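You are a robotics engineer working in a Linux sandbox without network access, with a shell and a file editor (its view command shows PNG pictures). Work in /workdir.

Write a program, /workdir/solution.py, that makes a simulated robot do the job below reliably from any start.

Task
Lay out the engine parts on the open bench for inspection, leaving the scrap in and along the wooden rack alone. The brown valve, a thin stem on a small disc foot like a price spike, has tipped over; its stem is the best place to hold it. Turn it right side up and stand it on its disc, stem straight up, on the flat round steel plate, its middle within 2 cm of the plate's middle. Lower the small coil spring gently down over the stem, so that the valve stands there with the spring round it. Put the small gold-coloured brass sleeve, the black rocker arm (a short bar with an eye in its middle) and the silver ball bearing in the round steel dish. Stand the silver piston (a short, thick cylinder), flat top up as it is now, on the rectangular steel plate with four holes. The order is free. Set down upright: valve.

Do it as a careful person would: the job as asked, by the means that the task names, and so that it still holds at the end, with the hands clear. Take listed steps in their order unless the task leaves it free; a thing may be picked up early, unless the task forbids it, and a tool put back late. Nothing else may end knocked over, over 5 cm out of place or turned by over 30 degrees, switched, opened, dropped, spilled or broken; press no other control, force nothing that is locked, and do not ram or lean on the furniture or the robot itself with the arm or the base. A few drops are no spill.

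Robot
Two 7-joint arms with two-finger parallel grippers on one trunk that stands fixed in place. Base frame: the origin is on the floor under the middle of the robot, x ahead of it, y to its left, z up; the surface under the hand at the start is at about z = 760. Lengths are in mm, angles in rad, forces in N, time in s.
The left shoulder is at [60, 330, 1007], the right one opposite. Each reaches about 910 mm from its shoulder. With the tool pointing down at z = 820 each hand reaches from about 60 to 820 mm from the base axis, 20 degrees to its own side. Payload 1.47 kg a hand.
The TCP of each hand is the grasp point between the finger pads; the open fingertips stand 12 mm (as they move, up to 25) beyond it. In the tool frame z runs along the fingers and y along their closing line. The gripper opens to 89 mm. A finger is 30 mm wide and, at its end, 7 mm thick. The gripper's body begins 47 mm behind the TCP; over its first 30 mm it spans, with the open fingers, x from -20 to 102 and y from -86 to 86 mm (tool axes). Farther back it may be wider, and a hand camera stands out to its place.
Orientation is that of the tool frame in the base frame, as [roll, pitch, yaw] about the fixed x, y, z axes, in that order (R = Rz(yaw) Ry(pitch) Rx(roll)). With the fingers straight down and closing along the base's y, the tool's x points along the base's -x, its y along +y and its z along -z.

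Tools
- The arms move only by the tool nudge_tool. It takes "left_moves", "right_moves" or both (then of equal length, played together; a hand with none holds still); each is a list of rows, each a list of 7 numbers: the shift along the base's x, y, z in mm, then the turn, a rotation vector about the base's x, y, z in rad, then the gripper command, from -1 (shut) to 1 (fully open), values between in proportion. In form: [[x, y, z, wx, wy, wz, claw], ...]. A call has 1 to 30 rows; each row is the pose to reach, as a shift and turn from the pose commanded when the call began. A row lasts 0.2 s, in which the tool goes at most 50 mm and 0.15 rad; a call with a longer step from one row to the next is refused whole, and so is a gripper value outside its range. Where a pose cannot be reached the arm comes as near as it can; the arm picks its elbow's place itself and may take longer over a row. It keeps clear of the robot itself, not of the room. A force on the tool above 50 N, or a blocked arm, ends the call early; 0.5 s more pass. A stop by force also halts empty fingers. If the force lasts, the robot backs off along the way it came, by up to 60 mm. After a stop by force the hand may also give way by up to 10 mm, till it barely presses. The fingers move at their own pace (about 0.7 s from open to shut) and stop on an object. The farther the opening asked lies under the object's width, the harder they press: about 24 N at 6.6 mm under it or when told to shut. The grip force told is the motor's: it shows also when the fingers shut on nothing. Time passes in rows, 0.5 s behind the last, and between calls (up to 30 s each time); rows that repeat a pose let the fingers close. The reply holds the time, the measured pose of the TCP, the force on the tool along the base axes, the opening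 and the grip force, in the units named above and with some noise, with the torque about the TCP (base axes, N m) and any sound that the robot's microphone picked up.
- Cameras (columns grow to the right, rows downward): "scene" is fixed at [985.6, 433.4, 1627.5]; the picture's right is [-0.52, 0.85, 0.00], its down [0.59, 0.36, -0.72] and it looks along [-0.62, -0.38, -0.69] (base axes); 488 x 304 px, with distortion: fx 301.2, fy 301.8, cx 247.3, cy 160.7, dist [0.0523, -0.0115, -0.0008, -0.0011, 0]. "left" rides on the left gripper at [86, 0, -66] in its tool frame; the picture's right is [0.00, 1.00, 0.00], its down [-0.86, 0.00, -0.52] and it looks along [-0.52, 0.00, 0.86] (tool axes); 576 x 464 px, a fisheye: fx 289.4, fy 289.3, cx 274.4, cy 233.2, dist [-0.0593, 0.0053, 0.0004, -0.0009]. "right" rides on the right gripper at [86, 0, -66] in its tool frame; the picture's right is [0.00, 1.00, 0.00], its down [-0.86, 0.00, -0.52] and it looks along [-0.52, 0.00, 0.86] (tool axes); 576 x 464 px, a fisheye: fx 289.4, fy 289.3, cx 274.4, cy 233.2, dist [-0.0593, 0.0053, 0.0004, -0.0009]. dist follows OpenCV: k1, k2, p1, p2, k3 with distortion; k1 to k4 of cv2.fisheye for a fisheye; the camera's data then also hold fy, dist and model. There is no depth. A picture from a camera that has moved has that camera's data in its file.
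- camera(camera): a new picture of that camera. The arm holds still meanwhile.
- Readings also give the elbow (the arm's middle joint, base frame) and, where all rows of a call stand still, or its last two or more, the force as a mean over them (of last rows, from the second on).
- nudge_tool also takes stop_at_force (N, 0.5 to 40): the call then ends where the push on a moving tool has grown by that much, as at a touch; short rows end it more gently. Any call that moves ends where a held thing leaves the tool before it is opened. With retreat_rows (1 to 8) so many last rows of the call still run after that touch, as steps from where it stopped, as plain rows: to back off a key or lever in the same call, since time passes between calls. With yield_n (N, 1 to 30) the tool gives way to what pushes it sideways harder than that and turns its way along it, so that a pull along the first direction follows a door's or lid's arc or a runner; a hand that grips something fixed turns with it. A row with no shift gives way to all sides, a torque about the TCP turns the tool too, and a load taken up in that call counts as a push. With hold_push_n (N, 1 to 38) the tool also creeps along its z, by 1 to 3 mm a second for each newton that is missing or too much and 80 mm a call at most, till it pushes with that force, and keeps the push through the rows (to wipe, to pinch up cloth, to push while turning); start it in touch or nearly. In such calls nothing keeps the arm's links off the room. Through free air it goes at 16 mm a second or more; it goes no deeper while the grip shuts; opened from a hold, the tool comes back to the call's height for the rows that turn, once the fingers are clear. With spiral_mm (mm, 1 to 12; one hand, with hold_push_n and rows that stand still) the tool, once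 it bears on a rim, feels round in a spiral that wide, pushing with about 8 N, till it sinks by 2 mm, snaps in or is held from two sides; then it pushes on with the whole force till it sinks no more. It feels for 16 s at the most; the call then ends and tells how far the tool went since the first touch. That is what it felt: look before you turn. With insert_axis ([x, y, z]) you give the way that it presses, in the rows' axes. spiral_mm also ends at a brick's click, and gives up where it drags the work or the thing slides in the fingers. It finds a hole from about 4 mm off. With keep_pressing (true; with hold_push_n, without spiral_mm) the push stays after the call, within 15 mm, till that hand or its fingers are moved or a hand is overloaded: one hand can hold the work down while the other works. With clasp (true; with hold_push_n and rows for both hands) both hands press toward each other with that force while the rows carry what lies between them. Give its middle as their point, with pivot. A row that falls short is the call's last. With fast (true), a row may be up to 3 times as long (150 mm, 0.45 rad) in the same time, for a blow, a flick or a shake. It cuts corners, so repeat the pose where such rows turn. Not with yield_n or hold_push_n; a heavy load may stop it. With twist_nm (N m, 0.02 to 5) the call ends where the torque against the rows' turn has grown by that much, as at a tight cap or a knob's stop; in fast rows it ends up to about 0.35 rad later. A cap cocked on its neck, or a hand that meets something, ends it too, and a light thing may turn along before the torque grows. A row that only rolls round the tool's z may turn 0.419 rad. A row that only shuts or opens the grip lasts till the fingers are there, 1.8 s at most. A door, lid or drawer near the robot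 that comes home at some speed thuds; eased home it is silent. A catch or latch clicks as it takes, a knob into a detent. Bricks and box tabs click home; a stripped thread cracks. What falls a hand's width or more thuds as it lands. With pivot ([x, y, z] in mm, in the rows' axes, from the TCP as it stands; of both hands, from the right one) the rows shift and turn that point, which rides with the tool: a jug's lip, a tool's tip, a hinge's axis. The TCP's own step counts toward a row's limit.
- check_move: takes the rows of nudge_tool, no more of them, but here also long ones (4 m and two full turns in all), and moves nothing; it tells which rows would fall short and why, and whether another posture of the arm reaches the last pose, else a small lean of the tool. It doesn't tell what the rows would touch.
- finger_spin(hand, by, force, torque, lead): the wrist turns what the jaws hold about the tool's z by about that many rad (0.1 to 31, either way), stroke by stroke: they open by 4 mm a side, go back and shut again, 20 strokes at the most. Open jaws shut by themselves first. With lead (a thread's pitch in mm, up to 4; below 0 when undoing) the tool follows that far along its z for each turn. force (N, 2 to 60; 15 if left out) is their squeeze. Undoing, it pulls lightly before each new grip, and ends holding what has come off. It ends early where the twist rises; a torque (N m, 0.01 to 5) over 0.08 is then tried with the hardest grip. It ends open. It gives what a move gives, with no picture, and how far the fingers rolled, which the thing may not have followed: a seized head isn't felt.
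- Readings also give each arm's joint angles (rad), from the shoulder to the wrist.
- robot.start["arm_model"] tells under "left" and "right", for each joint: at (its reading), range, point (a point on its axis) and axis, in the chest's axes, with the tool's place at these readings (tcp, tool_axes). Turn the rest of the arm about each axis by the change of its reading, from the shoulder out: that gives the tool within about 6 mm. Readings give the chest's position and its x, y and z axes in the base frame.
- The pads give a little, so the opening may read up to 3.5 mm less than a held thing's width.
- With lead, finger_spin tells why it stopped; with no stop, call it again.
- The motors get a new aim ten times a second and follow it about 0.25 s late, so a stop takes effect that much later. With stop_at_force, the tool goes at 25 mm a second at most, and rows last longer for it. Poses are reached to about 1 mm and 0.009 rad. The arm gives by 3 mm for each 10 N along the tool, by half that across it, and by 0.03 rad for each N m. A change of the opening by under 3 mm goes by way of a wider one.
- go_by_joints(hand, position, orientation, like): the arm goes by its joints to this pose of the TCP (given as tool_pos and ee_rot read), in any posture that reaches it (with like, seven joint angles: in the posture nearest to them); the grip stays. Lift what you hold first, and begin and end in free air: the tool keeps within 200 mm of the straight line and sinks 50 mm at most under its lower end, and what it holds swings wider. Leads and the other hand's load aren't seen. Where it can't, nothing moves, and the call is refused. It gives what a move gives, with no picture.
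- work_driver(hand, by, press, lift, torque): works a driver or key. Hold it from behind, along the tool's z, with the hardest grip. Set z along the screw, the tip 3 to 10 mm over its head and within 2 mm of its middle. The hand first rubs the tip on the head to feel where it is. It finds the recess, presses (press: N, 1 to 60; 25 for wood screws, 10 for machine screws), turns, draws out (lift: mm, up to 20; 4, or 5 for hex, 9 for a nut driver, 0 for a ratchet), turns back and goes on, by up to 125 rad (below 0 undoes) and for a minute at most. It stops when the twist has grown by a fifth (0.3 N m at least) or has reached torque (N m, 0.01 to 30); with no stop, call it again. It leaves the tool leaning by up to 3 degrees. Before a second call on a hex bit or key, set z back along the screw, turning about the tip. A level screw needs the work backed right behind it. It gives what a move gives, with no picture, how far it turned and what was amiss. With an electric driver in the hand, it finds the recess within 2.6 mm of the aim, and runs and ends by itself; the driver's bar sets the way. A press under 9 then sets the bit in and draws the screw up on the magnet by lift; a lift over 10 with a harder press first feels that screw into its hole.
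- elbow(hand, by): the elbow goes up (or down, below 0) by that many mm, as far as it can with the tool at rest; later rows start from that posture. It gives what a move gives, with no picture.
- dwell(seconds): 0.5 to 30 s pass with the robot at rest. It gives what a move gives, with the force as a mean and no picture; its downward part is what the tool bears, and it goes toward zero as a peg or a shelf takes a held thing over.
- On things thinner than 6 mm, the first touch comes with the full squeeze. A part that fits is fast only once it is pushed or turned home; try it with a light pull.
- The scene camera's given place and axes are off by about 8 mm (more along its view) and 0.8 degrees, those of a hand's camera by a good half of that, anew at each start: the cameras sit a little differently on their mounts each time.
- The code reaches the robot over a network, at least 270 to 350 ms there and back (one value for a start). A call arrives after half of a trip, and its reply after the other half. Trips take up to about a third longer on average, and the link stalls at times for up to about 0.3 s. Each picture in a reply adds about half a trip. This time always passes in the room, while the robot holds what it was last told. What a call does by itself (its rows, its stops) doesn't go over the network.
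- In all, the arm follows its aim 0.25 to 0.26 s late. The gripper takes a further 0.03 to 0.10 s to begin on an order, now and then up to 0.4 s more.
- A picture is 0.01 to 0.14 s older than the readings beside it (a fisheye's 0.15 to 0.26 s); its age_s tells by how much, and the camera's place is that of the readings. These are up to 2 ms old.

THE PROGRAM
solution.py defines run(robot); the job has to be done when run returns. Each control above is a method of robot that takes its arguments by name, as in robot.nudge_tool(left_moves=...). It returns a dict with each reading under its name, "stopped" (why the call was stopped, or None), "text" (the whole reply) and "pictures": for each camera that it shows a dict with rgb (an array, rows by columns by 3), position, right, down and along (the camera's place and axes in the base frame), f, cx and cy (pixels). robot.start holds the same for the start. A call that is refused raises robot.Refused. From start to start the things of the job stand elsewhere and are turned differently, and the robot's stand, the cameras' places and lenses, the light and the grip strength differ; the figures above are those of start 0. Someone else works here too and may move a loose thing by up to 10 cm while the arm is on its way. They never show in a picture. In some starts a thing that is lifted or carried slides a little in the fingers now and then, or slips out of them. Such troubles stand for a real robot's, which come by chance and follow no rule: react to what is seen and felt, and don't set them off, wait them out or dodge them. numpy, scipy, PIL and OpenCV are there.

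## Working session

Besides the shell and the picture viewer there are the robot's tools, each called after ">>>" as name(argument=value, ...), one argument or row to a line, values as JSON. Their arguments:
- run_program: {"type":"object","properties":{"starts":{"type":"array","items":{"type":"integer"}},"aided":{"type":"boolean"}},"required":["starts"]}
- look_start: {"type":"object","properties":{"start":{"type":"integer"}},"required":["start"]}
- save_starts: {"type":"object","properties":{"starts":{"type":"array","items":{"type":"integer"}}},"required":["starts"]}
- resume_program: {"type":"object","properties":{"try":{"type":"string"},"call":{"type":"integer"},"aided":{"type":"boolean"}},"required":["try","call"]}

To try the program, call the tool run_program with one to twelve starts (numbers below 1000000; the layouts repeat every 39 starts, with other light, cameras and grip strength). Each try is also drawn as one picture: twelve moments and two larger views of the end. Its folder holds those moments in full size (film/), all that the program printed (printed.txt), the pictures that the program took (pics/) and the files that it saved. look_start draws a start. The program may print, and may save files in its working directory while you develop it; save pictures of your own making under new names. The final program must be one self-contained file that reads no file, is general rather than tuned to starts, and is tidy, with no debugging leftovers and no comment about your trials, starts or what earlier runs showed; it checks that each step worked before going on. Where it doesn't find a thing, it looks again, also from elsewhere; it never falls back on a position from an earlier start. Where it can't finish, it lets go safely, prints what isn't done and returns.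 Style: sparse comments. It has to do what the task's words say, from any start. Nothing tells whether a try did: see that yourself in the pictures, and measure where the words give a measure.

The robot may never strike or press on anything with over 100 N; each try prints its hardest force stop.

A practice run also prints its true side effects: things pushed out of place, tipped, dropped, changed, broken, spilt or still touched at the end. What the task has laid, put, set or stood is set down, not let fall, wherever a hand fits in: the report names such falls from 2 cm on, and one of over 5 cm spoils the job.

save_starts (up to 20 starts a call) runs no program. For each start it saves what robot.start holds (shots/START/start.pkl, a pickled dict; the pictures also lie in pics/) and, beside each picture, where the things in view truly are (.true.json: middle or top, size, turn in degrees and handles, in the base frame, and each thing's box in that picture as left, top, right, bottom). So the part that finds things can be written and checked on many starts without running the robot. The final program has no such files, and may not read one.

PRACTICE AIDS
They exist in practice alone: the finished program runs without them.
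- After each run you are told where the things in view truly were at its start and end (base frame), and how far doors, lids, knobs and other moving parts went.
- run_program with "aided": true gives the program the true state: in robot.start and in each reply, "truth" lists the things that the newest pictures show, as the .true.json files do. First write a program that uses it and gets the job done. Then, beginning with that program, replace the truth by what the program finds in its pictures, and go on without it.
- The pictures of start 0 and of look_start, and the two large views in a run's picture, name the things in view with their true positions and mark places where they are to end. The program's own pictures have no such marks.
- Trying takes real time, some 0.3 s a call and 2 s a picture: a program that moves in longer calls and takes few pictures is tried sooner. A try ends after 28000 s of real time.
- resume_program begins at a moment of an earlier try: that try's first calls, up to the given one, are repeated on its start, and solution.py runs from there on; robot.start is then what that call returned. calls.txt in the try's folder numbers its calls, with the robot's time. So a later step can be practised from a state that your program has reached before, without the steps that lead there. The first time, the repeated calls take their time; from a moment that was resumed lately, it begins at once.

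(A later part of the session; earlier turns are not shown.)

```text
thrust plate left [3.16e+02 4.80e+01 8.80e+02 3.26e+00 0.00e+00 1.00e-01] err [-1.2  0.4 -1.5] [-0.002  0.007 -0.006] None t 49.4 q7 0.881
piston left [7.40e+02 2.13e+02 8.80e+02 3.49e+00 0.00e+00 1.00e-01] err [ 4.6  2.3 -0.8] [-0.001 -0.002  0.004] None t 53.2 q7 0.52
sump plate left [6.10e+02 2.34e+02 8.80e+02 2.67e+00 0.00e+00 1.00e-01] err [-1.5 -0.7  0.6] [ 0.    -0.008 -0.001] None t 56.1 q7 -0.243
steel parts dish left [4.31e+02 3.66e+02 8.80e+02 3.72e+00 0.00e+00 1.00e-01] err [-0.9 -1.   0.7] [-0.004 -0.    -0.002] None t 59.3 q7 0.475
rocker arm left [3.67e+02 2.60e+02 8.80e+02 1.68e+00 0.00e+00 1.00e-01] err [0.1 0.1 0.1] [ 0.    -0.002  0.   ] None t 64.1 q7 -1.203
go left [ 300.   420.  1000.     2.5    0. ] err [ 0.6  0.2 -1.3] [ 0.    -0.003  0.001] None t 67.0 q7 -0.84

start 13: the program ran to its end; ended at 69 s after 42 calls; force stops 0; side effects: none; picture: runs/005_start13/film.png
truly, at the start (base frame, mm): burnt valve middle [407.0, -20.0, 795.0], turned -90.0 degrees; thrust plate middle [386.0, 121.0, 763.0], turned -149.0 degrees; valve spring middle [306.0, -17.0, 778.0], turned 25.0 degrees; brass bush middle [360.0, -155.0, 770.0], turned 171.0 degrees; steel parts dish middle [463.0, 313.0, 773.0], turned 33.0 degrees; rocker arm middle [394.0, 465.0, 771.0], turned 120.0 degrees; piston middle [512.0, 106.0, 782.0], turned -175.0 degrees; sump plate middle [681.0, 251.0, 764.0], turned 114.0 degrees; ball bearing middle [444.0, -248.0, 766.0], turned 65.0 degrees
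truly, at the end (base frame, mm): burnt valve middle [407.0, -20.0, 795.0], turned -90.0 degrees; thrust plate middle [386.0, 121.0, 763.0], turned -149.0 degrees; valve spring middle [306.0, -17.0, 778.0], turned 25.0 degrees; brass bush middle [360.0, -155.0, 770.0], turned 171.0 degrees; steel parts dish middle [463.0, 313.0, 773.0], turned 33.0 degrees; rocker arm middle [394.0, 465.0, 771.0], turned 120.0 degrees; piston middle [512.0, 106.0, 782.0], turned -175.0 degrees; sump plate middle [681.0, 251.0, 764.0], turned 114.0 degrees; ball bearing middle [444.0, -248.0, 766.0], turned 65.0 degrees; dark oily rag middle [586.0, 547.0, 770.0]; short black screwdriver middle [669.0, 464.0, 771.0], turned 21.0 degrees
truly, parts that move: degreaser spray bottle trigger turns from 0 (shut) to 20 (open) degrees: -0 at the start, -0 to -0 on the way, -0 at the end; carton flap turns from 0 (shut) to 150 (open) degrees: -0 at the start, -0 to -0 on the way, -0 at the end
e+00  5.0e-01] err [-0.9 -0.6 -1.9] [-0.005 -0.002 -0.004] None t 14.6 q7 -0.911
go left [7.0e+02 3.6e+02 9.9e+02 3.1e+00 5.0e-01] err [-0.3  1.4  1.5] [-0.002 -0.008 -0.001] None t 18.3 q7 -0.337
go right [ 6.6e+02 -1.4e+02  9.9e+02 -2.9e+00  5.0e-01] err [0.5 0.9 2.1] [0.    0.004 0.   ] None t 18.3 q7 0.105
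go left [7.4e+02 1.2e+02 9.9e+02 2.9e+00 5.0e-01] err [ 1.7 -3.6 -0.9] [0.002 0.008 0.001] None t 22.4 q7 -0.07
go right [ 3.8e+02 -3.0e+02  9.9e+02 -3.4e+00  5.0e-01] err [ 1.6  2.1 -0.6] [-0.002 -0.003  0.001] None t 22.4 q7 0.682
go left [ 300.   420.  1000.     2.5    0. ] err [-3.8  1.8 -2.5] [-0.    -0.006 -0.002] None t 27.0 q7 -0.592
ball bearing right [ 4.44e+02 -2.48e+02  8.80e+02 -1.83e+00  0.00e+00  1.00e-01] err [ 0.1 -1.9  1. ] [ 0.     0.002 -0.001] None t 30.8 q7 -0.972
valve spring right [ 3.06e+02 -1.70e+01  8.80e+02 -2.44e+00  0.00e+00  1.00e-01] err [-3.9  0.  -0.2] [-0.003 -0.002 -0.   ] None t 34.0 q7 0.239
burnt valve right [ 4.07e+02 -2.00e+01  8.80e+02 -1.26e+00  0.00e+00  1.00e-01] err [ 2.   0.7 -0.1] [-0.001  0.003  0.   ] None t 37.5 q7 -1.187
brass bush right [ 3.60e+02 -1.55e+02  8.80e+02 -2.77e+00  0.00e+00  1.00e-01] err [ 0.1 -0.9 -1.5] [-0.005 -0.002 -0.002] None t 41.5 q7 0.274
fix right [ 360.   -155.    880.     -2.77    0.  ] err [-0.1  0.   0.7] [ 0.003  0.003 -0.003] None t 43.5 q7 0.265
fix right [ 360.   -155.    880.     -2.77    0.  ] err [ 0.3 -0.9  0.7] [0.003 0.003 0.006] None t 44.8 q7 0.255
fix right [ 360.   -155.    880.     -2.77    0.  ] err [-0.3  0.2 -0.4] [-0.005 -0.002 -0.001] None t 46.2 q7 0.276
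go right [ 300.  -420.  1000.    -2.5    0. ] err [-2.4  0.4  1. ] [ 0.007 -0.001 -0.003] None t 48.9 q7 -0.421
thrust plate left [3.86e+02 1.21e+02 8.80e+02 1.02e+00 0.00e+00 1.00e-01] err [ 3.3 -0.7  0.5] [-0.002  0.005 -0.002] None t 52.1 q7 -1.475
piston left [5.12e+02 1.06e+02 8.80e+02 1.28e+00 0.00e+00 1.00e-01] err [-1.9  0.6 -1.9] [ 0.003 -0.003  0.007] None t 54.5 q7 -1.517
sump plate left [6.81e+02 2.51e+02 8.80e+02 2.04e+00 0.00e+00 1.00e-01] err [-0.2  1.1  3.3] [-0.005  0.001 -0.004] None t 57.6 q7 -1.255
steel parts dish left [4.63e+02 3.13e+02 8.80e+02 2.34e+00 0.00e+00 1.00e-01] err [ 2.7 -0.1  0.7] [ 0.008 -0.001  0.003] None t 60.6 q7 -0.597
rocker arm left [3.94e+02 4.65e+02 8.80e+02 3.88e+00 0.00e+00 1.00e-01] err [ 0.6 -2.1 -1.6] [-0.004 -0.004 -0.001] None t 64.8 q7 0.63
go left [ 300.   420.  1000.     2.5    0. ] err [-2.   1.4  0.3] [ 0.004 -0.003 -0.   ] None t 68.7 q7 -0.4

start 16: the program ran to its end; ended at 67 s after 43 calls; force stops 0; side effects: none; picture: runs/005_start16/film.png
truly, at the start (base frame, mm): burnt valve middle [438.0, 25.0, 771.0], turned -22.0 degrees; thrust plate middle [390.0, 9.0, 763.0], turned 139.0 degrees; valve spring middle [540.0, -291.0, 778.0], turned -178.0 degrees; brass bush middle [405.0, -119.0, 770.0], turned 93.0 degrees; steel parts dish middle [571.0, 335.0, 773.0], turned -6.0 degrees; rocker arm middle [350.0, 529.0, 771.0], turned 38.0 degrees; piston middle [464.0, 216.0, 782.0], turned 126.0 degrees; sump plate middle [600.0, 184.0, 764.0], turned -70.0 degrees; ball bearing middle [395.0, -286.0, 766.0], turned 70.0 degrees
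truly, at the end (base frame, mm): burnt valve middle [438.0, 25.0, 771.0], turned -22.0 degrees; thrust plate middle [390.0, 9.0, 763.0], turned 139.0 degrees; valve spring middle [540.0, -291.0, 778.0], turned -178.0 degrees; brass bush middle [405.0, -119.0, 770.0], turned 93.0 degrees; steel parts dish middle [571.0, 335.0, 773.0], turned -6.0 degrees; rocker arm middle [350.0, 529.0, 771.0], turned 38.0 degrees; piston middle [464.0, 216.0, 782.0], turned 126.0 degrees; sump plate middle [600.0, 184.0, 764.0], turned -70.0 degrees; ball bearing middle [395.0, -286.0, 766.0], turned 70.0 degrees; dark oily rag middle [586.0, 547.0, 770.0]; short black screwdriver middle [669.0, 464.0, 771.0], turned 21.0 degrees
truly, parts that move: degreaser spray bottle trigger turns from 0 (shut) to 20 (open) degrees: -0 at the start, -0 to -0 on the way, -0 at the end; carton flap turns from 0 (shut) to 150 (open) degrees: -0 at the start, -0 to -0 on the way, -0 at the end; alternator pulley turns from 0 (shut) to 360 (open) degrees: -0 at the start, -0 to -0 on the way, -0 at the end
e-01] err [2.1 0.2 1.5] [ 0.004  0.004 -0.007] None t 17.1 q7 -0.316
go right [ 6.6e+02 -1.4e+02  9.9e+02 -2.9e+00  5.0e-01] err [-0.2  0.2  0. ] [-0.002  0.003 -0.001] None t 17.1 q7 0.112
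go left [7.4e+02 1.2e+02 9.9e+02 2.9e+00 5.0e-01] err [-1.8 -0.1 -1.1] [-0.004  0.005  0.009] None t 20.9 q7 -0.049
go right [ 3.8e+02 -3.0e+02  9.9e+02 -3.4e+00  5.0e-01] err [ 0.9 -0.4 -2.2] [-0.004 -0.001 -0.003] None t 20.9 q7 0.693
go left [ 300.   420.  1000.     2.5    0. ] err [-0.4  0.6  0.8] [-0.004 -0.003 -0.006] None t 25.3 q7 -0.616
ball bearing right [ 3.95e+02 -2.86e+02  8.80e+02 -2.97e+00  0.00e+00  1.00e-01] err [-0.8 -0.6  1.1] [-0.003 -0.004  0.001] None t 27.4 q7 0.105
valve spring right [ 5.40e+02 -2.91e+02  8.80e+02 -4.11e+00  0.00e+00  1.00e-01] err [-0.1  0.8 -0.2] [-0.    -0.005 -0.001] None t 30.7 q7 0.998
burnt valve right [ 488.95 -132.6   879.9    -2.46    0.  ] err [-0.3  0.3  0.5] [-0.001 -0.001  0.004] None t 34.6 q7 -0.262
burnt valve right [ 4.38e+02  2.50e+01  8.80e+02 -8.10e-01  0.00e+00  1.00e-01] err [ 0.2 -0.7 -0.3] [-0.004 -0.    -0.005] None t 38.3 q7 -1.543
brass bush right [ 4.05e+02 -1.19e+02  8.80e+02 -2.67e+00  0.00e+00  1.00e-01] err [0.5 0.7 0.7] [-0.001 -0.003  0.001] None t 42.6 q7 0.082
fix right [ 405.   -119.    880.     -2.67    0.  ] err [-0.7 -0.4 -0.9] [0.004 0.004 0.003] None t 44.3 q7 0.07
fix right [ 405.   -119.    880.     -2.67    0.  ] err [0.5 0.6 0.3] [-0.001 -0.003  0.003] None t 45.5 q7 0.08
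fix right [ 405.   -119.    880.     -2.67    0.  ] err [-0.1 -0.5  0.1] [-0.001 -0.003 -0.006] None t 46.8 q7 0.089
go right [ 300.  -420.  1000.    -2.5    0. ] err [-0.5 -1.3 -0.6] [ 0.001  0.001 -0.001] None t 49.4 q7 -0.609
thrust plate left [3.90e+02 9.00e+00 8.80e+02 2.28e+00 0.00e+00 1.00e-01] err [-0.1 -0.9  0.1] [0.    0.003 0.006] None t 52.5 q7 -0.079
piston left [4.64e+02 2.16e+02 8.80e+02 2.86e+00 0.00e+00 1.00e-01] err [-0.1  0.4 -1. ] [ 0.002 -0.    -0.006] None t 55.0 q7 -0.005
sump plate left [6.00e+02 1.84e+02 8.80e+02 2.72e+00 0.00e+00 1.00e-01] err [ 0.3 -0.9  0.4] [-0.002 -0.001  0.003] None t 57.4 q7 -0.218
steel parts dish left [5.71e+02 3.35e+02 8.80e+02 2.52e+00 0.00e+00 1.00e-01] err [-0.3  0.  -0.1] [-0.    -0.003  0.002] None t 60.5 q7 -0.688
rocker arm left [3.50e+02 5.29e+02 8.80e+02 2.29e+00 0.00e+00 1.00e-01] err [ 0.1  0.  -1. ] [ 0.001 -0.004 -0.005] None t 63.4 q7 -1.288
go left [ 300.   420.  1000.     2.5    0. ] err [-0.2  0.5  1. ] [-0.002  0.004  0.002] None t 66.5 q7 -0.826

start 23: the program ran to its end; ended at 70 s after 42 calls; force stops 0; side effects: none; picture: runs/005_start23/film.png
truly, at the start (base frame, mm): burnt valve middle [457.0, -20.0, 795.0], turned -90.0 degrees; thrust plate middle [471.0, 94.0, 763.0], turned 149.0 degrees; valve spring middle [543.0, -97.0, 778.0], turned 77.0 degrees; brass bush middle [460.0, -266.0, 770.0], turned -22.0 degrees; steel parts dish middle [601.0, 327.0, 773.0], turned 97.0 degrees; rocker arm middle [421.0, 284.0, 771.0], turned 79.0 degrees; piston middle [626.0, -121.0, 782.0], turned -125.0 degrees; sump plate middle [824.0, 252.0, 764.0], turned -19.0 degrees; ball bearing middle [445.0, -149.0, 766.0], turned 64.0 degrees
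truly, at the end (base frame, mm): burnt valve middle [457.0, -20.0, 795.0], turned -90.0 degrees; thrust plate middle [471.0, 94.0, 763.0], turned 149.0 degrees; valve spring middle [543.0, -97.0, 778.0], turned 77.0 degrees; brass bush middle [460.0, -266.0, 770.0], turned -22.0 degrees; steel parts dish middle [601.0, 327.0, 773.0], turned 97.0 degrees; rocker arm middle [421.0, 284.0, 771.0], turned 79.0 degrees; piston middle [626.0, -121.0, 782.0], turned -125.0 degrees; sump plate middle [824.0, 252.0, 764.0], turned -19.0 degrees; ball bearing middle [445.0, -149.0, 766.0], turned 64.0 degrees; dark oily rag middle [636.0, 547.0, 770.0]; short black screwdriver middle [719.0, 464.0, 771.0], turned 21.0 degrees
truly, parts that move: carton flap turns from 0 (shut) to 150 (open) degrees: -0 at the start, -0 to -0 on the way, -0 at the end
  5.0e-01] err [-1.2  0.9 -0.8] [ 0.001 -0.001 -0.   ] None t 16.2 q7 -0.812
go left [7.0e+02 3.6e+02 9.9e+02 3.1e+00 5.0e-01] err [-0.6  0.   0.8] [-0.     0.001 -0.003] None t 20.0 q7 -0.269
go right [ 6.6e+02 -1.4e+02  9.9e+02 -2.9e+00  5.0e-01] err [ 1.1  1.5 -0.6] [0.005 0.002 0.002] None t 20.0 q7 0.017
go left [7.4e+02 1.2e+02 9.9e+02 2.9e+00 5.0e-01] err [ 0.5  1.8 -1.8] [ 0.007 -0.003  0.002] None t 24.2 q7 -0.023
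go right [ 3.8e+02 -3.0e+02  9.9e+02 -3.4e+00  5.0e-01] err [-1.2 -1.8  0.7] [-0.002 -0.006 -0.002] None t 24.2 q7 0.857
go left [ 300.   420.  1000.     2.5    0. ] err [-2.2  0.1  2.5] [-0.004  0.001  0.003] None t 28.9 q7 -0.661
ball bearing right [ 4.45e+02 -1.49e+02  8.80e+02 -2.72e+00  0.00e+00  1.00e-01] err [ 0.8  0.2 -0.2] [-0.009  0.001 -0.007] None t 31.5 q7 0.042
valve spring right [ 5.43e+02 -9.70e+01  8.80e+02 -2.15e+00  0.00e+00  1.00e-01] err [-0.1  0.2 -0.5] [-0.001  0.002  0.008] None t 34.2 q7 -0.702
burnt valve right [ 4.57e+02 -2.00e+01  8.80e+02 -8.90e-01  0.00e+00  1.00e-01] err [0.1 0.1 0.5] [ 0.002 -0.003 -0.005] None t 38.1 q7 -1.637
brass bush right [ 4.60e+02 -2.66e+02  8.80e+02 -1.37e+00  0.00e+00  1.00e-01] err [ 0.6 -0.2 -0.3] [0.005 0.    0.001] None t 41.1 q7 -1.578
fix right [ 460.   -266.    880.     -1.37    0.  ] err [ 0.8  0.2 -0.3] [0.005 0.    0.003] None t 43.0 q7 -1.578
fix right [ 460.   -266.    880.     -1.37    0.  ] err [-0.8  0.5  1.2] [-0.006  0.005  0.003] None t 44.3 q7 -1.562
fix right [ 460.   -266.    880.     -1.37    0.  ] err [ 0.1 -0.6 -0.8] [-0.004 -0.002 -0.008] None t 45.6 q7 -1.557
go right [ 300.  -420.  1000.    -2.5    0. ] err [-0.8 -0.4  0.5] [-0.001 -0.001 -0.001] None t 48.6 q7 -0.681
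thrust plate left [4.71e+02 9.40e+01 8.80e+02 3.47e+00 0.00e+00 1.00e-01] err [ 0.6 -0.7 -0.1] [ 0.    -0.002  0.003] None t 51.5 q7 0.869
piston left [ 6.26e+02 -1.21e+02  8.80e+02  2.47e+00  4.50e-01  1.00e-01] err [-0.1  0.4 -0.4] [ 0.004 -0.003 -0.004] None t 55.0 q7 0.202
sump plate left [8.24e+02 2.52e+02 8.80e+02 3.04e+00 4.50e-01 1.00e-01] err [ 0.1 -0.6 -0.5] [ 0.001 -0.002  0.001] None t 58.9 q7 0.091
steel parts dish left [6.01e+02 3.27e+02 8.80e+02 3.14e+00 0.00e+00 1.00e-01] err [-0.8  1.2  1.3] [-0.004 -0.002  0.   ] None t 62.0 q7 0.038
rocker arm left [4.21e+02 2.84e+02 8.80e+02 4.06e+00 0.00e+00 1.00e-01] err [ 0.3 -1.6 -0.4] [-0.003  0.004 -0.   ] None t 65.2 q7 1.0
go left [ 300.   420.  1000.     2.5    0. ] err [0.5 1.7 0.5] [-0.005 -0.     0.005] None t 69.3 q7 -0.74

start 33: the program ran to its end; ended at 70 s after 42 calls; force stops 0; side effects: none; picture: runs/005_start33/film.png
truly, at the start (base frame, mm): burnt valve middle [457.0, -20.0, 807.0], turned -90.0 degrees; thrust plate middle [473.0, 70.0, 763.0], turned 100.0 degrees; valve spring middle [573.0, -88.0, 778.0], turned -15.0 degrees; brass bush middle [396.0, -185.0, 770.0], turned -137.0 degrees; steel parts dish middle [555.0, 305.0, 773.0], turned 107.0 degrees; rocker arm middle [462.0, 503.0, 771.0], turned -1.0 degrees; piston middle [824.0, 241.0, 782.0], turned 166.0 degrees; sump plate middle [593.0, 129.0, 764.0], turned -93.0 degrees; ball bearing middle [463.0, -31.0, 766.0], turned 136.0 degrees
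truly, at the end (base frame, mm): burnt valve middle [457.0, -20.0, 807.0], turned -90.0 degrees; thrust plate middle [473.0, 70.0, 763.0], turned 100.0 degrees; valve spring middle [573.0, -88.0, 778.0], turned -15.0 degrees; brass bush middle [396.0, -185.0, 770.0], turned -137.0 degrees; steel parts dish middle [555.0, 305.0, 773.0], turned 107.0 degrees; rocker arm middle [462.0, 503.0, 771.0], turned -1.0 degrees; piston middle [824.0, 241.0, 782.0], turned 166.0 degrees; sump plate middle [593.0, 129.0, 764.0], turned -93.0 degrees; ball bearing middle [463.0, -31.0, 766.0], turned 136.0 degrees; dark oily rag middle [636.0, 547.0, 770.0]; short black screwdriver middle [719.0, 464.0, 771.0], turned 21.0 degrees
truly, parts that move: carton flap turns from 0 (shut) to 150 (open) degrees: -0 at the start, -0 to -0 on the way, -0 at the end; alternator pulley turns from 0 (shut) to 360 (open) degrees: -0 at the start, -0 to -0 on the way, -0 at the end
  9.9e+02 -2.6e+00  5.0e-01] err [-1.5  1.8 -0.1] [0.001 0.004 0.006] None t 16.2 q7 -0.819
go left [7.0e+02 3.6e+02 9.9e+02 3.1e+00 5.0e-01] err [ 0.5  0.5 -2.1] [0.001 0.001 0.002] None t 19.8 q7 -0.424
go right [ 6.6e+02 -1.4e+02  9.9e+02 -2.9e+00  5.0e-01] err [ 0.6  0.2 -0.6] [-0.003 -0.002  0.001] None t 19.8 q7 0.031
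go left [7.4e+02 1.2e+02 9.9e+02 2.9e+00 5.0e-01] err [2.  0.8 3.7] [-0.001 -0.003  0.   ] None t 23.8 q7 -0.199
go right [ 3.8e+02 -3.0e+02  9.9e+02 -3.4e+00  5.0e-01] err [ 2.5  1.1 -1. ] [ 0.001 -0.007 -0.005] None t 23.8 q7 0.848
go left [ 300.   420.  1000.     2.5    0. ] err [ 2.3 -1.3 -3.1] [ 0.001 -0.003 -0.002] None t 28.4 q7 -0.45
ball bearing right [ 4.63e+02 -3.10e+01  8.80e+02 -1.67e+00  0.00e+00  1.00e-01] err [-1.2 -0.2  1. ] [-0.003 -0.001  0.003] None t 32.3 q7 -0.986
valve spring right [ 5.73e+02 -8.80e+01  8.80e+02 -3.74e+00  0.00e+00  1.00e-01] err [-1.8 -2.1  0.6] [-0.004  0.     0.   ] None t 37.2 q7 0.651
burnt valve right [ 4.57e+02 -2.00e+01  8.80e+02 -2.43e+00  0.00e+00  1.00e-01] err [ 2.5  1.3 -1.9] [ 0.006  0.003 -0.002] None t 40.9 q7 -0.283
brass bush right [ 3.96e+02 -1.85e+02  8.80e+02 -3.30e+00  0.00e+00  1.00e-01] err [-0.6  0.6 -0.3] [0.002 0.003 0.002] None t 43.9 q7 0.86
fix right [ 396.  -185.   880.    -3.3    0. ] err [-0.6 -0.2  0.8] [-0.004 -0.001  0.004] None t 46.0 q7 0.866
fix right [ 396.  -185.   880.    -3.3    0. ] err [-0.4 -0.6  0.7] [ 0.     0.005 -0.007] None t 47.3 q7 0.866
fix right [ 396.  -185.   880.    -3.3    0. ] err [ 1.1 -0.4  0.6] [-0.005 -0.001  0.003] None t 48.6 q7 0.862
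go right [ 300.  -420.  1000.    -2.5    0. ] err [-0.3  0.2 -1.2] [ 0.005 -0.001  0.   ] None t 51.2 q7 -0.171
thrust plate left [4.73e+02 7.00e+01 8.80e+02 2.92e+00 0.00e+00 1.00e-01] err [-1.  -1.9 -0.8] [ 0.    -0.002 -0.002] None t 54.5 q7 0.293
piston left [8.24e+02 2.41e+02 8.80e+02 3.03e+00 4.50e-01 1.00e-01] err [-0.5  1.1  2. ] [-0.003  0.003 -0.001] None t 58.7 q7 -0.187
sump plate left [5.93e+02 1.29e+02 8.80e+02 3.44e+00 0.00e+00 1.00e-01] err [-2.6 -2.2  2.2] [ 0.002 -0.002  0.003] None t 61.5 q7 0.499
steel parts dish left [5.55e+02 3.05e+02 8.80e+02 2.79e+00 0.00e+00 1.00e-01] err [ 1.6  1.2 -1.7] [ 0.003  0.002 -0.002] None t 64.3 q7 -0.405
rocker arm left [4.62e+02 5.03e+02 8.80e+02 2.45e+00 0.00e+00 1.00e-01] err [-1.2  1.9  4.1] [-0.003 -0.003  0.003] None t 67.1 q7 -1.101
go left [ 300.   420.  1000.     2.5    0. ] err [ 1.5  0.6 -5.1] [ 0.006  0.002 -0.   ] None t 69.7 q7 -0.674

start 7: the program ran to its end; ended at 63 s after 42 calls; force stops 0; side effects: none; picture: runs/005_start7/film.png
truly, at the start (base frame, mm): burnt valve middle [407.0, -70.0, 795.0], turned -90.0 degrees; thrust plate middle [471.0, 49.0, 763.0], turned -84.0 degrees; valve spring middle [576.0, -392.0, 778.0], turned 155.0 degrees; brass bush middle [464.0, -228.0, 770.0], turned 27.0 degrees; steel parts dish middle [467.0, 254.0, 773.0], turned -108.0 degrees; rocker arm middle [339.0, 172.0, 771.0], turned 170.0 degrees; piston middle [471.0, -77.0, 782.0], turned -78.0 degrees; sump plate middle [677.0, 145.0, 764.0], turned -133.0 degrees; ball bearing middle [520.0, -388.0, 766.0], turned -69.0 degrees
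truly, at the end (base frame, mm): burnt valve middle [407.0, -70.0, 795.0], turned -90.0 degrees; thrust plate middle [471.0, 49.0, 763.0], turned -84.0 degrees; valve spring middle [576.0, -392.0, 778.0], turned 155.0 degrees; brass bush middle [464.0, -228.0, 770.0], turned 27.0 degrees; steel parts dish middle [467.0, 254.0, 773.0], turned -108.0 degrees; rocker arm middle [339.0, 172.0, 771.0], turned 170.0 degrees; piston middle [471.0, -77.0, 782.0], turned -78.0 degrees; sump plate middle [677.0, 145.0, 764.0], turned -133.0 degrees; ball bearing middle [520.0, -388.0, 766.0], turned -69.0 degrees; dark oily rag middle [586.0, 497.0, 770.0]; short black screwdriver middle [669.0, 414.0, 771.0], turned 21.0 degrees
truly, parts that move: degreaser spray bottle trigger turns from 0 (shut) to 20 (open) degrees: -0 at the start, -0 to -0 on the way, -0 at the end; carton flap turns from 0 (shut) to 150 (open) degrees: -0 at the start, -0 to -0 on the way, -0 at the end
  5.0e-01] err [1.1 2.8 3.5] [-0.001  0.001  0.001] None t 13.5 q7 -0.696
go left [7.0e+02 3.6e+02 9.9e+02 3.1e+00 5.0e-01] err [-2.2  3.2  3.6] [ 0.003 -0.005 -0.004] None t 16.9 q7 -0.351
go right [ 6.6e+02 -1.4e+02  9.9e+02 -2.9e+00  5.0e-01] err [-3.4  0.3 -2.3] [ 0.     0.004 -0.002] None t 16.9 q7 -0.059
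go left [7.4e+02 1.2e+02 9.9e+02 2.9e+00 5.0e-01] err [-0.7 -1.  -1.6] [ 0.     0.006 -0.003] None t 20.5 q7 -0.096
go right [ 3.8e+02 -3.0e+02  9.9e+02 -3.4e+00  5.0e-01] err [ 1.8  2.1 -4.6] [-0.    -0.006 -0.001] None t 20.5 q7 0.972
go left [ 300.   420.  1000.     2.5    0. ] err [-0.5 -1.4  0.6] [-0.001 -0.004  0.001] None t 25.0 q7 -0.555
ball bearing right [ 5.20e+02 -3.88e+02  8.80e+02 -2.94e+00  0.00e+00  1.00e-01] err [ 0.7 -7.4  2.3] [-0.002  0.004 -0.004] None t 27.2 q7 -0.054
valve spring right [ 5.76e+02 -3.92e+02  8.80e+02 -2.79e+00  0.00e+00  1.00e-01] err [ 0.2  1.7 -1.6] [-0.    -0.003  0.002] None t 29.3 q7 -0.08
burnt valve right [ 4.07e+02 -7.00e+01  8.80e+02 -1.15e+00  0.00e+00  1.00e-01] err [-1.9  3.3  2.4] [-0.002  0.001 -0.   ] None t 33.5 q7 -0.862
brass bush right [ 4.64e+02 -2.28e+02  8.80e+02 -2.19e+00  0.00e+00  1.00e-01] err [ 2.2 -2.8 -2.6] [ 0.003 -0.004  0.003] None t 36.6 q7 -0.309
fix right [ 464.   -228.    880.     -2.19    0.  ] err [0.1 0.6 1.7] [-0.001  0.004 -0.004] None t 38.4 q7 -0.3
fix right [ 464.   -228.    880.     -2.19    0.  ] err [ 0.1  0.3 -0.8] [-0.004 -0.006  0.002] None t 39.6 q7 -0.298
fix right [ 464.   -228.    880.     -2.19    0.  ] err [0.1 0.2 0.7] [0.002 0.006 0.   ] None t 40.8 q7 -0.307
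go right [ 300.  -420.  1000.    -2.5    0. ] err [ 2.2 -1.9  0.6] [ 0.002 -0.001  0.004] None t 43.3 q7 -0.281
thrust plate left [4.71e+02 4.90e+01 8.80e+02 3.33e+00 0.00e+00 1.00e-01] err [-0.5 -1.  -1.9] [0.003 0.005 0.003] None t 46.4 q7 0.796
piston left [ 4.71e+02 -7.70e+01  8.80e+02  3.10e+00  0.00e+00  1.00e-01] err [2.3 0.8 2. ] [-0.003 -0.002  0.001] None t 48.7 q7 0.745
sump plate left [6.77e+02 1.45e+02 8.80e+02 3.64e+00 0.00e+00 1.00e-01] err [-0.2  2.2  0.4] [ 0.002 -0.001 -0.008] None t 51.9 q7 0.726
steel parts dish left [4.67e+02 2.54e+02 8.80e+02 1.82e+00 0.00e+00 1.00e-01] err [-0.8 -2.9  0. ] [-0.002  0.001  0.002] None t 56.3 q7 -1.133
rocker arm left [3.39e+02 1.72e+02 8.80e+02 3.30e+00 0.00e+00 1.00e-01] err [-0.9  1.9 -0.2] [ 0.004 -0.001  0.006] None t 60.0 q7 0.538
go left [ 300.   420.  1000.     2.5    0. ] err [-0.9  1.2 -1.4] [-0.003  0.002 -0.002] None t 63.0 q7 -0.733

start 18: the program ran to its end; ended at 60 s after 42 calls; force stops 0; side effects: none; picture: runs/005_start18/film.png
truly, at the start (base frame, mm): burnt valve middle [407.0, -20.0, 795.0], turned -90.0 degrees; thrust plate middle [376.0, 65.0, 763.0], turned -106.0 degrees; valve spring middle [509.0, 49.0, 778.0], turned -77.0 degrees; brass bush middle [363.0, -112.0, 770.0], turned -130.0 degrees; steel parts dish middle [452.0, 257.0, 773.0], turned 125.0 degrees; rocker arm middle [282.0, 320.0, 771.0], turned -87.0 degrees; piston middle [703.0, 260.0, 782.0], turned 118.0 degrees; sump plate middle [602.0, 270.0, 764.0], turned 97.0 degrees; ball bearing middle [366.0, -39.0, 766.0], turned 152.0 degrees
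truly, at the end (base frame, mm): burnt valve middle [407.0, -20.0, 795.0], turned -90.0 degrees; thrust plate middle [376.0, 65.0, 763.0], turned -106.0 degrees; valve spring middle [509.0, 49.0, 778.0], turned -77.0 degrees; brass bush middle [363.0, -112.0, 770.0], turned -130.0 degrees; steel parts dish middle [452.0, 257.0, 773.0], turned 125.0 degrees; rocker arm middle [282.0, 320.0, 771.0], turned -87.0 degrees; piston middle [703.0, 260.0, 782.0], turned 118.0 degrees; sump plate middle [602.0, 270.0, 764.0], turned 97.0 degrees; ball bearing middle [366.0, -39.0, 766.0], turned 152.0 degrees; dark oily rag middle [586.0, 547.0, 770.0]; short black screwdriver middle [669.0, 464.0, 771.0], turned 21.0 degrees
truly, parts that move: degreaser spray bottle trigger turns from 0 (shut) to 20 (open) degrees: -0 at the start, -0 to -0 on the way, -0 at the end; carton flap turns from 0 (shut) to 150 (open) degrees: -0 at the start, -0 to -0 on the way, -0 at the end
9.9e+02 -2.6e+00  5.0e-01] err [2.  0.7 0.4] [-0.003 -0.004  0.002] None t 13.1 q7 -0.937
go left [7.0e+02 3.6e+02 9.9e+02 3.1e+00 5.0e-01] err [ 0.2  2.  -0.8] [-0.003  0.002  0.003] None t 16.4 q7 -0.415
go right [ 6.6e+02 -1.4e+02  9.9e+02 -2.9e+00  5.0e-01] err [-1.  -0.6 -1.2] [ 0.006  0.    -0.002] None t 16.4 q7 0.122
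go left [7.4e+02 1.2e+02 9.9e+02 2.9e+00 5.0e-01] err [-0.7  0.1  0.3] [ 0.002 -0.005  0.001] None t 20.6 q7 -0.19
go right [ 3.8e+02 -3.0e+02  9.9e+02 -3.4e+00  5.0e-01] err [-1.6  0.2 -0.4] [-0.005  0.004  0.002] None t 20.6 q7 0.641
go left [ 300.   420.  1000.     2.5    0. ] err [ 0.2 -2.7  0.7] [ 0.001 -0.001  0.002] None t 25.7 q7 -0.456
ball bearing right [ 3.66e+02 -3.90e+01  8.80e+02 -1.48e+00  0.00e+00  1.00e-01] err [ 0.6  0.3 -0.6] [ 0.002  0.006 -0.   ] None t 29.8 q7 -0.894
valve spring right [ 5.09e+02  4.90e+01  8.80e+02 -1.66e+00  0.00e+00  1.00e-01] err [-0.9  0.5  1.3] [0.002 0.001 0.001] None t 32.0 q7 -0.901
burnt valve right [ 4.07e+02 -2.00e+01  8.80e+02 -1.15e+00  0.00e+00  1.00e-01] err [-0.1 -0.3  0.5] [ 0.005 -0.012 -0.   ] None t 34.3 q7 -1.281
brass bush right [ 3.63e+02 -1.12e+02  8.80e+02 -1.70e+00  0.00e+00  1.00e-01] err [ 0.9 -0.2 -0.3] [-0.001  0.011 -0.001] None t 36.8 q7 -0.763
fix right [ 363.  -112.   880.    -1.7    0. ] err [ 0.1  0.6 -0.1] [-0.001 -0.006 -0.001] None t 38.4 q7 -0.745
fix right [ 363.  -112.   880.    -1.7    0. ] err [-0.1 -0.1 -0.1] [0.002 0.003 0.   ] None t 39.6 q7 -0.757
fix right [ 363.  -112.   880.    -1.7    0. ] err [-0.1 -0.1 -0.1] [0.002 0.003 0.   ] None t 40.8 q7 -0.757
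go right [ 300.  -420.  1000.    -2.5    0. ] err [ 0.3 -0.3  0.4] [-0.005  0.001  0.   ] None t 43.4 q7 -0.557
thrust plate left [3.76e+02 6.50e+01 8.80e+02 2.39e+00 0.00e+00 1.00e-01] err [-1.1  1.2 -0.1] [-0.002  0.005 -0.006] None t 46.2 q7 -0.045
piston left [7.03e+02 2.60e+02 8.80e+02 3.82e+00 0.00e+00 1.00e-01] err [ 1.5  0.8 -0.6] [0.001 0.005 0.005] None t 50.0 q7 0.576
sump plate left [6.02e+02 2.70e+02 8.80e+02 3.39e+00 0.00e+00 1.00e-01] err [-1.3 -0.9  0. ] [-0.005 -0.001 -0.002] None t 52.2 q7 0.183
steel parts dish left [4.52e+02 2.57e+02 8.80e+02 2.96e+00 0.00e+00 1.00e-01] err [ 0.2 -0.2 -0.1] [ 0.004 -0.002 -0.007] None t 54.5 q7 0.073
rocker arm left [2.82e+02 3.20e+02 8.80e+02 1.95e+00 0.00e+00 1.00e-01] err [ 0.7 -0.2 -0.2] [-0.004 -0.002  0.003] None t 57.6 q7 -0.707
go left [ 300.   420.  1000.     2.5    0. ] err [-1.3  1.1  1.1] [-0.003  0.005  0.003] None t 60.0 q7 -0.522

start 27: the program ran to its end; ended at 66 s after 42 calls; force stops 0; side effects: none; picture: runs/005_start27/film.png
truly, at the start (base frame, mm): burnt valve middle [457.0, -70.0, 795.0], turned -90.0 degrees; thrust plate middle [390.0, -71.0, 763.0], turned 107.0 degrees; valve spring middle [544.0, 31.0, 778.0], turned -74.0 degrees; brass bush middle [513.0, -29.0, 770.0], turned 18.0 degrees; steel parts dish middle [498.0, 217.0, 773.0], turned -99.0 degrees; rocker arm middle [387.0, 345.0, 771.0], turned -73.0 degrees; piston middle [585.0, -172.0, 782.0], turned 52.0 degrees; sump plate middle [707.0, 212.0, 764.0], turned 101.0 degrees; ball bearing middle [484.0, -403.0, 766.0], turned 38.0 degrees
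truly, at the end (base frame, mm): burnt valve middle [457.0, -70.0, 795.0], turned -90.0 degrees; thrust plate middle [390.0, -71.0, 763.0], turned 107.0 degrees; valve spring middle [544.0, 31.0, 778.0], turned -74.0 degrees; brass bush middle [513.0, -29.0, 770.0], turned 18.0 degrees; steel parts dish middle [498.0, 217.0, 773.0], turned -99.0 degrees; rocker arm middle [387.0, 345.0, 771.0], turned -73.0 degrees; piston middle [585.0, -172.0, 782.0], turned 52.0 degrees; sump plate middle [707.0, 212.0, 764.0], turned 101.0 degrees; ball bearing middle [484.0, -403.0, 766.0], turned 38.0 degrees; dark oily rag middle [636.0, 497.0, 770.0]; short black screwdriver middle [719.0, 414.0, 771.0], turned 21.0 degrees
truly, parts that move: carton flap turns from 0 (shut) to 150 (open) degrees: -0 at the start, -0 to -0 on the way, -0 at the end; degreaser spray bottle trigger turns from 0 (shut) to 20 (open) degrees: -0 at the start, -0 to -0 on the way, -0 at the end
9.9e+02 -2.6e+00  5.0e-01] err [-2.8  0.2 -1.3] [-0.002 -0.002  0.003] None t 13.9 q7 -0.888
go left [7.0e+02 3.6e+02 9.9e+02 3.1e+00 5.0e-01] err [-3.   2.2 -1.1] [ 0.003 -0.004  0.005] None t 17.4 q7 -0.239
go right [ 6.6e+02 -1.4e+02  9.9e+02 -2.9e+00  5.0e-01] err [1.1 0.1 1. ] [-0.001 -0.003 -0.005] None t 17.4 q7 0.094
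go left [7.4e+02 1.2e+02 9.9e+02 2.9e+00 5.0e-01] err [ 0.6 -0.5  1.4] [-0.     0.002  0.002] None t 21.2 q7 0.007
go right [ 3.8e+02 -3.0e+02  9.9e+02 -3.4e+00  5.0e-01] err [ 2.5  0.  -0.5] [0.002 0.003 0.007] None t 21.2 q7 0.733
go left [ 300.   420.  1000.     2.5    0. ] err [ 2.9  1.4 -0.3] [-0.001 -0.002 -0.   ] None t 25.7 q7 -0.702
ball bearing right [ 4.84e+02 -4.03e+02  8.80e+02 -2.89e+00  0.00e+00  1.00e-01] err [-0.7 -0.6  0.8] [-0.004 -0.003 -0.005] None t 27.9 q7 -0.398
valve spring right [ 5.44e+02  3.10e+01  8.80e+02 -1.82e+00  0.00e+00  1.00e-01] err [-0.2  0.7 -1.4] [-0.003  0.007 -0.002] None t 31.6 q7 -0.813
burnt valve right [ 4.57e+02 -7.00e+01  8.80e+02 -3.20e+00  0.00e+00  1.00e-01] err [-0.6 -1.8  1. ] [-0.004 -0.005  0.002] None t 35.4 q7 0.565
brass bush right [ 5.13e+02 -2.90e+01  8.80e+02 -1.08e+00  0.00e+00  1.00e-01] err [-0.5  0.6  0.4] [-0.002 -0.     0.001] None t 40.2 q7 -1.581
fix right [513.   -29.   880.    -1.08   0.  ] err [-0.6 -0.5  0. ] [-0.002 -0.     0.001] None t 42.0 q7 -1.581
fix right [513.   -29.   880.    -1.08   0.  ] err [0.7 0.2 0.2] [ 0.007 -0.002 -0.002] None t 43.2 q7 -1.588
fix right [513.   -29.   880.    -1.08   0.  ] err [-0.5  0.4  0.3] [-0.002 -0.001 -0.   ] None t 44.5 q7 -1.58
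go right [ 300.  -420.  1000.    -2.5    0. ] err [2.  1.8 0.2] [0.006 0.002 0.004] None t 47.8 q7 -0.583
thrust plate left [ 3.90e+02 -7.10e+01  8.80e+02  2.61e+00  0.00e+00  1.00e-01] err [-0.9 -3.7 -2.1] [-0.005  0.003  0.001] None t 51.2 q7 0.433
piston left [ 5.85e+02 -1.72e+02  8.80e+02  2.38e+00  4.50e-01  1.00e-01] err [-1.5  3.1  1.3] [0.008 0.002 0.   ] None t 53.8 q7 0.192
sump plate left [7.07e+02 2.12e+02 8.80e+02 2.33e+00 0.00e+00 1.00e-01] err [ 0.9 -1.6 -0.4] [-0.006 -0.004  0.003] None t 57.4 q7 -0.534
steel parts dish left [4.98e+02 2.17e+02 8.80e+02 1.29e+00 0.00e+00 1.00e-01] err [-0.2  0.3  0.6] [0.    0.001 0.   ] None t 60.5 q7 -1.569
rocker arm left [3.87e+02 3.45e+02 8.80e+02 1.81e+00 0.00e+00 1.00e-01] err [-0.4 -0.2  1.2] [-0.     0.002 -0.003] None t 62.9 q7 -1.51
go left [ 300.   420.  1000.     2.5    0. ] err [-0.5  0.  -0.6] [0.002 0.001 0.002] None t 65.6 q7 -1.14

start 29: the program ran to its end; ended at 63 s after 42 calls; force stops 0; side effects: none; picture: runs/005_start29/film.png
truly, at the start (base frame, mm): burnt valve middle [457.0, -70.0, 795.0], turned -90.0 degrees; thrust plate middle [380.0, 157.0, 763.0], turned 96.0 degrees; valve spring middle [413.0, -318.0, 778.0], turned 85.0 degrees; brass bush middle [427.0, 18.0, 770.0], turned 0.0 degrees; steel parts dish middle [565.0, 221.0, 773.0], turned 73.0 degrees; rocker arm middle [488.0, 391.0, 771.0], turned -112.0 degrees; piston middle [494.0, 63.0, 782.0], turned 164.0 degrees; sump plate middle [739.0, 191.0, 764.0], turned 105.0 degrees; ball bearing middle [658.0, -328.0, 766.0], turned -117.0 degrees
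truly, at the end (base frame, mm): burnt valve middle [457.0, -70.0, 795.0], turned -90.0 degrees; thrust plate middle [380.0, 157.0, 763.0], turned 96.0 degrees; valve spring middle [413.0, -318.0, 778.0], turned 85.0 degrees; brass bush middle [427.0, 18.0, 770.0], turned 0.0 degrees; steel parts dish middle [565.0, 221.0, 773.0], turned 73.0 degrees; rocker arm middle [488.0, 391.0, 771.0], turned -112.0 degrees; piston middle [494.0, 63.0, 782.0], turned 164.0 degrees; sump plate middle [739.0, 191.0, 764.0], turned 105.0 degrees; ball bearing middle [658.0, -328.0, 766.0], turned -117.0 degrees; dark oily rag middle [636.0, 497.0, 770.0]; short black screwdriver middle [719.0, 414.0, 771.0], turned 21.0 degrees
truly, parts that move: carton flap turns from 0 (shut) to 150 (open) degrees: -0 at the start, -0 to -0 on the way, -0 at the end
9e+02 -2.6e+00  5.0e-01] err [-0.4 -0.1 -0.2] [ 0.001 -0.002 -0.006] None t 13.4 q7 -0.826
go left [7.0e+02 3.6e+02 9.9e+02 3.1e+00 5.0e-01] err [-0.5  0.  -1.2] [ 0.005 -0.001 -0.003] None t 16.8 q7 -0.367
go right [ 6.6e+02 -1.4e+02  9.9e+02 -2.9e+00  5.0e-01] err [-0.9  0.6  0.6] [-0.001 -0.001  0.001] None t 16.8 q7 0.04
go left [7.4e+02 1.2e+02 9.9e+02 2.9e+00 5.0e-01] err [ 0.5 -0.3  1.2] [ 0.    -0.001  0.003] None t 20.7 q7 -0.113
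go right [ 3.8e+02 -3.0e+02  9.9e+02 -3.4e+00  5.0e-01] err [-0.1  0.  -0.6] [0.005 0.002 0.006] None t 20.7 q7 0.817
go left [ 300.   420.  1000.     2.5    0. ] err [-0.2 -0.1  0. ] [-0.004 -0.002 -0.   ] None t 25.1 q7 -0.543
ball bearing right [ 6.58e+02 -3.28e+02  8.80e+02 -2.05e+00  0.00e+00  1.00e-01] err [ 0.6 -0.1  0.1] [-0.001 -0.007  0.   ] None t 28.5 q7 -1.412
valve spring right [ 4.13e+02 -3.18e+02  8.80e+02 -2.90e+00  0.00e+00  1.00e-01] err [-0.2  0.7 -0.1] [ 0.001 -0.002  0.003] None t 31.6 q7 -0.639
burnt valve right [ 4.57e+02 -7.00e+01  8.80e+02 -1.72e+00  0.00e+00  1.00e-01] err [1.1 0.4 0.4] [-0.004  0.002 -0.005] None t 34.9 q7 -1.094
brass bush right [ 4.27e+02  1.80e+01  8.80e+02 -2.13e+00  0.00e+00  1.00e-01] err [-0.8 -0.5 -0.2] [-0.003 -0.     0.   ] None t 37.3 q7 -0.614
fix right [427.    18.   880.    -2.13   0.  ] err [-0.3 -0.3 -0.3] [0.008 0.004 0.003] None t 39.0 q7 -0.621
fix right [427.    18.   880.    -2.13   0.  ] err [-0.3 -0.5 -0.3] [-0.002  0.001  0.002] None t 40.3 q7 -0.614
fix right [427.    18.   880.    -2.13   0.  ] err [ 0.8 -0.2  0.6] [-0.002  0.001 -0.006] None t 41.5 q7 -0.607
go right [ 300.  -420.  1000.    -2.5    0. ] err [-0.5 -0.7 -0.2] [-0.001 -0.005  0.   ] None t 44.9 q7 -1.314
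thrust plate left [3.80e+02 1.57e+02 8.80e+02 2.45e+00 0.00e+00 1.00e-01] err [ 0.6  0.7 -0.4] [0.    0.006 0.   ] None t 47.3 q7 -0.133
piston left [4.94e+02 6.30e+01 8.80e+02 1.72e+00 0.00e+00 1.00e-01] err [-1.3 -0.5 -0.3] [-0.001 -0.004  0.001] None t 50.1 q7 -0.916
sump plate left [7.39e+02 1.91e+02 8.80e+02 2.94e+00 4.50e-01 1.00e-01] err [0.4 1.6 1.6] [-0.003  0.004 -0.001] None t 53.6 q7 -0.342
steel parts dish left [5.65e+02 2.21e+02 8.80e+02 3.54e+00 0.00e+00 1.00e-01] err [ 0.2 -1.  -0.2] [ 0.     0.    -0.002] None t 56.4 q7 0.386
rocker arm left [4.88e+02 3.91e+02 8.80e+02 1.82e+00 0.00e+00 1.00e-01] err [-0.7  0.3 -0.7] [-0.006 -0.003  0.004] None t 60.5 q7 -1.464
go left [ 300.   420.  1000.     2.5    0. ] err [-0.1 -0.1 -0.2] [ 0.005  0.    -0.004] None t 63.3 q7 -0.614

start 35: the program ran to its end; ended at 70 s after 42 calls; force stops 0; side effects: none; picture: runs/005_start35/film.png
truly, at the start (base frame, mm): burnt valve middle [407.0, -70.0, 795.0], turned -90.0 degrees; thrust plate middle [464.0, 66.0, 763.0], turned -173.0 degrees; valve spring middle [470.0, -366.0, 778.0], turned -138.0 degrees; brass bush middle [493.0, -280.0, 770.0], turned 106.0 degrees; steel parts dish middle [470.0, 187.0, 773.0], turned -90.0 degrees; rocker arm middle [320.0, 139.0, 771.0], turned -108.0 degrees; piston middle [566.0, -212.0, 782.0], turned 30.0 degrees; sump plate middle [625.0, 193.0, 764.0], turned 89.0 degrees; ball bearing middle [645.0, -308.0, 766.0], turned 13.0 degrees
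truly, at the end (base frame, mm): burnt valve middle [407.0, -70.0, 795.0], turned -90.0 degrees; thrust plate middle [464.0, 66.0, 763.0], turned -173.0 degrees; valve spring middle [470.0, -366.0, 778.0], turned -138.0 degrees; brass bush middle [493.0, -280.0, 770.0], turned 106.0 degrees; steel parts dish middle [470.0, 187.0, 773.0], turned -90.0 degrees; rocker arm middle [320.0, 139.0, 771.0], turned -108.0 degrees; piston middle [566.0, -212.0, 782.0], turned 30.0 degrees; sump plate middle [625.0, 193.0, 764.0], turned 89.0 degrees; ball bearing middle [645.0, -308.0, 766.0], turned 13.0 degrees; dark oily rag middle [586.0, 497.0, 770.0]; short black screwdriver middle [669.0, 414.0, 771.0], turned 21.0 degrees
truly, parts that move: degreaser spray bottle trigger turns from 0 (shut) to 20 (open) degrees: -0 at the start, -0 to -0 on the way, -0 at the end; carton flap turns from 0 (shut) to 150 (open) degrees: -0 at the start, -0 to -0 on the way, -0 at the end
02 -3.4e+02  9.9e+02 -2.6e+00  5.0e-01] err [-0.2 -1.4 -0.2] [ 0.003 -0.003 -0.005] None t 13.2 q7 -0.726
go left [7.0e+02 3.6e+02 9.9e+02 3.1e+00 5.0e-01] err [ 0.4 -0.3  0.4] [ 0.003 -0.003  0.003] None t 16.6 q7 -0.194
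go right [ 6.6e+02 -1.4e+02  9.9e+02 -2.9e+00  5.0e-01] err [0.5 0.5 1.5] [-0.001  0.004  0.006] None t 16.6 q7 -0.065
go left [7.4e+02 1.2e+02 9.9e+02 2.9e+00 5.0e-01] err [0.3 1.4 0.4] [-0.002 -0.001 -0.005] None t 20.2 q7 0.065
go right [ 3.8e+02 -3.0e+02  9.9e+02 -3.4e+00  5.0e-01] err [0.9 1.  0.3] [-0.003 -0.01  -0.004] None t 20.2 q7 0.962
go left [ 300.   420.  1000.     2.5    0. ] err [-3.  -3.4 -2.7] [0.004 0.003 0.005] None t 24.7 q7 -0.78
ball bearing right [ 6.45e+02 -3.08e+02  8.80e+02 -1.52e+00  0.00e+00  1.00e-01] err [-2.9 -2.3 -2.9] [-0.005  0.003 -0.001] None t 28.7 q7 -1.101
valve spring right [ 4.70e+02 -3.66e+02  8.80e+02 -3.98e+00  0.00e+00  1.00e-01] err [0.9 1.1 0.3] [-0.001  0.004 -0.004] None t 34.1 q7 0.552
burnt valve right [ 4.07e+02 -7.00e+01  8.80e+02 -1.28e+00  0.00e+00  1.00e-01] err [0.2 1.6 0.8] [0.003 0.005 0.004] None t 39.7 q7 -1.215
brass bush right [ 4.93e+02 -2.80e+02  8.80e+02 -3.40e+00  0.00e+00  1.00e-01] err [ 0.7 -0.9  0.3] [-0.001  0.002 -0.001] None t 44.5 q7 0.396
fix right [ 493.  -280.   880.    -3.4    0. ] err [0.1 0.4 0.2] [-0.001  0.002  0.001] None t 46.2 q7 0.394
fix right [ 493.  -280.   880.    -3.4    0. ] err [-0.5 -0.7  0.1] [-0.001  0.002  0.001] None t 47.5 q7 0.389
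fix right [ 493.  -280.   880.    -3.4    0. ] err [0.1 0.6 0.5] [-0.001  0.002  0.001] None t 48.8 q7 0.394
go right [ 300.  -420.  1000.    -2.5    0. ] err [-2.9  0.5 -0.9] [ 0.006 -0.007 -0.005] None t 51.2 q7 -1.309
thrust plate left [4.64e+02 6.60e+01 8.80e+02 2.13e+00 0.00e+00 1.00e-01] err [-0.3  1.6  2.9] [ 0.001 -0.001  0.003] None t 54.2 q7 -0.407
piston left [ 5.66e+02 -2.12e+02  8.80e+02  2.32e+00  4.50e-01  1.00e-01] err [ 0.7  1.4 -0.7] [-0.004 -0.002 -0.003] None t 57.4 q7 0.086
sump plate left [6.25e+02 1.93e+02 8.80e+02 2.64e+00 0.00e+00 1.00e-01] err [ 3.5 -1.8 -0.3] [-0.003 -0.002 -0.004] None t 61.0 q7 -0.262
steel parts dish left [4.70e+02 1.87e+02 8.80e+02 2.23e+00 0.00e+00 1.00e-01] err [-1.   0.7 -0.3] [ 0.01  -0.001  0.001] None t 63.5 q7 -0.56
rocker arm left [3.20e+02 1.39e+02 8.80e+02 1.16e+00 0.00e+00 1.00e-01] err [-1.1  0.6  0.7] [-0.002  0.003  0.001] None t 66.6 q7 -1.403
go left [ 300.   420.  1000.     2.5    0. ] err [-1.3  1.  -0.5] [0.001 0.003 0.002] None t 70.3 q7 -0.876
```

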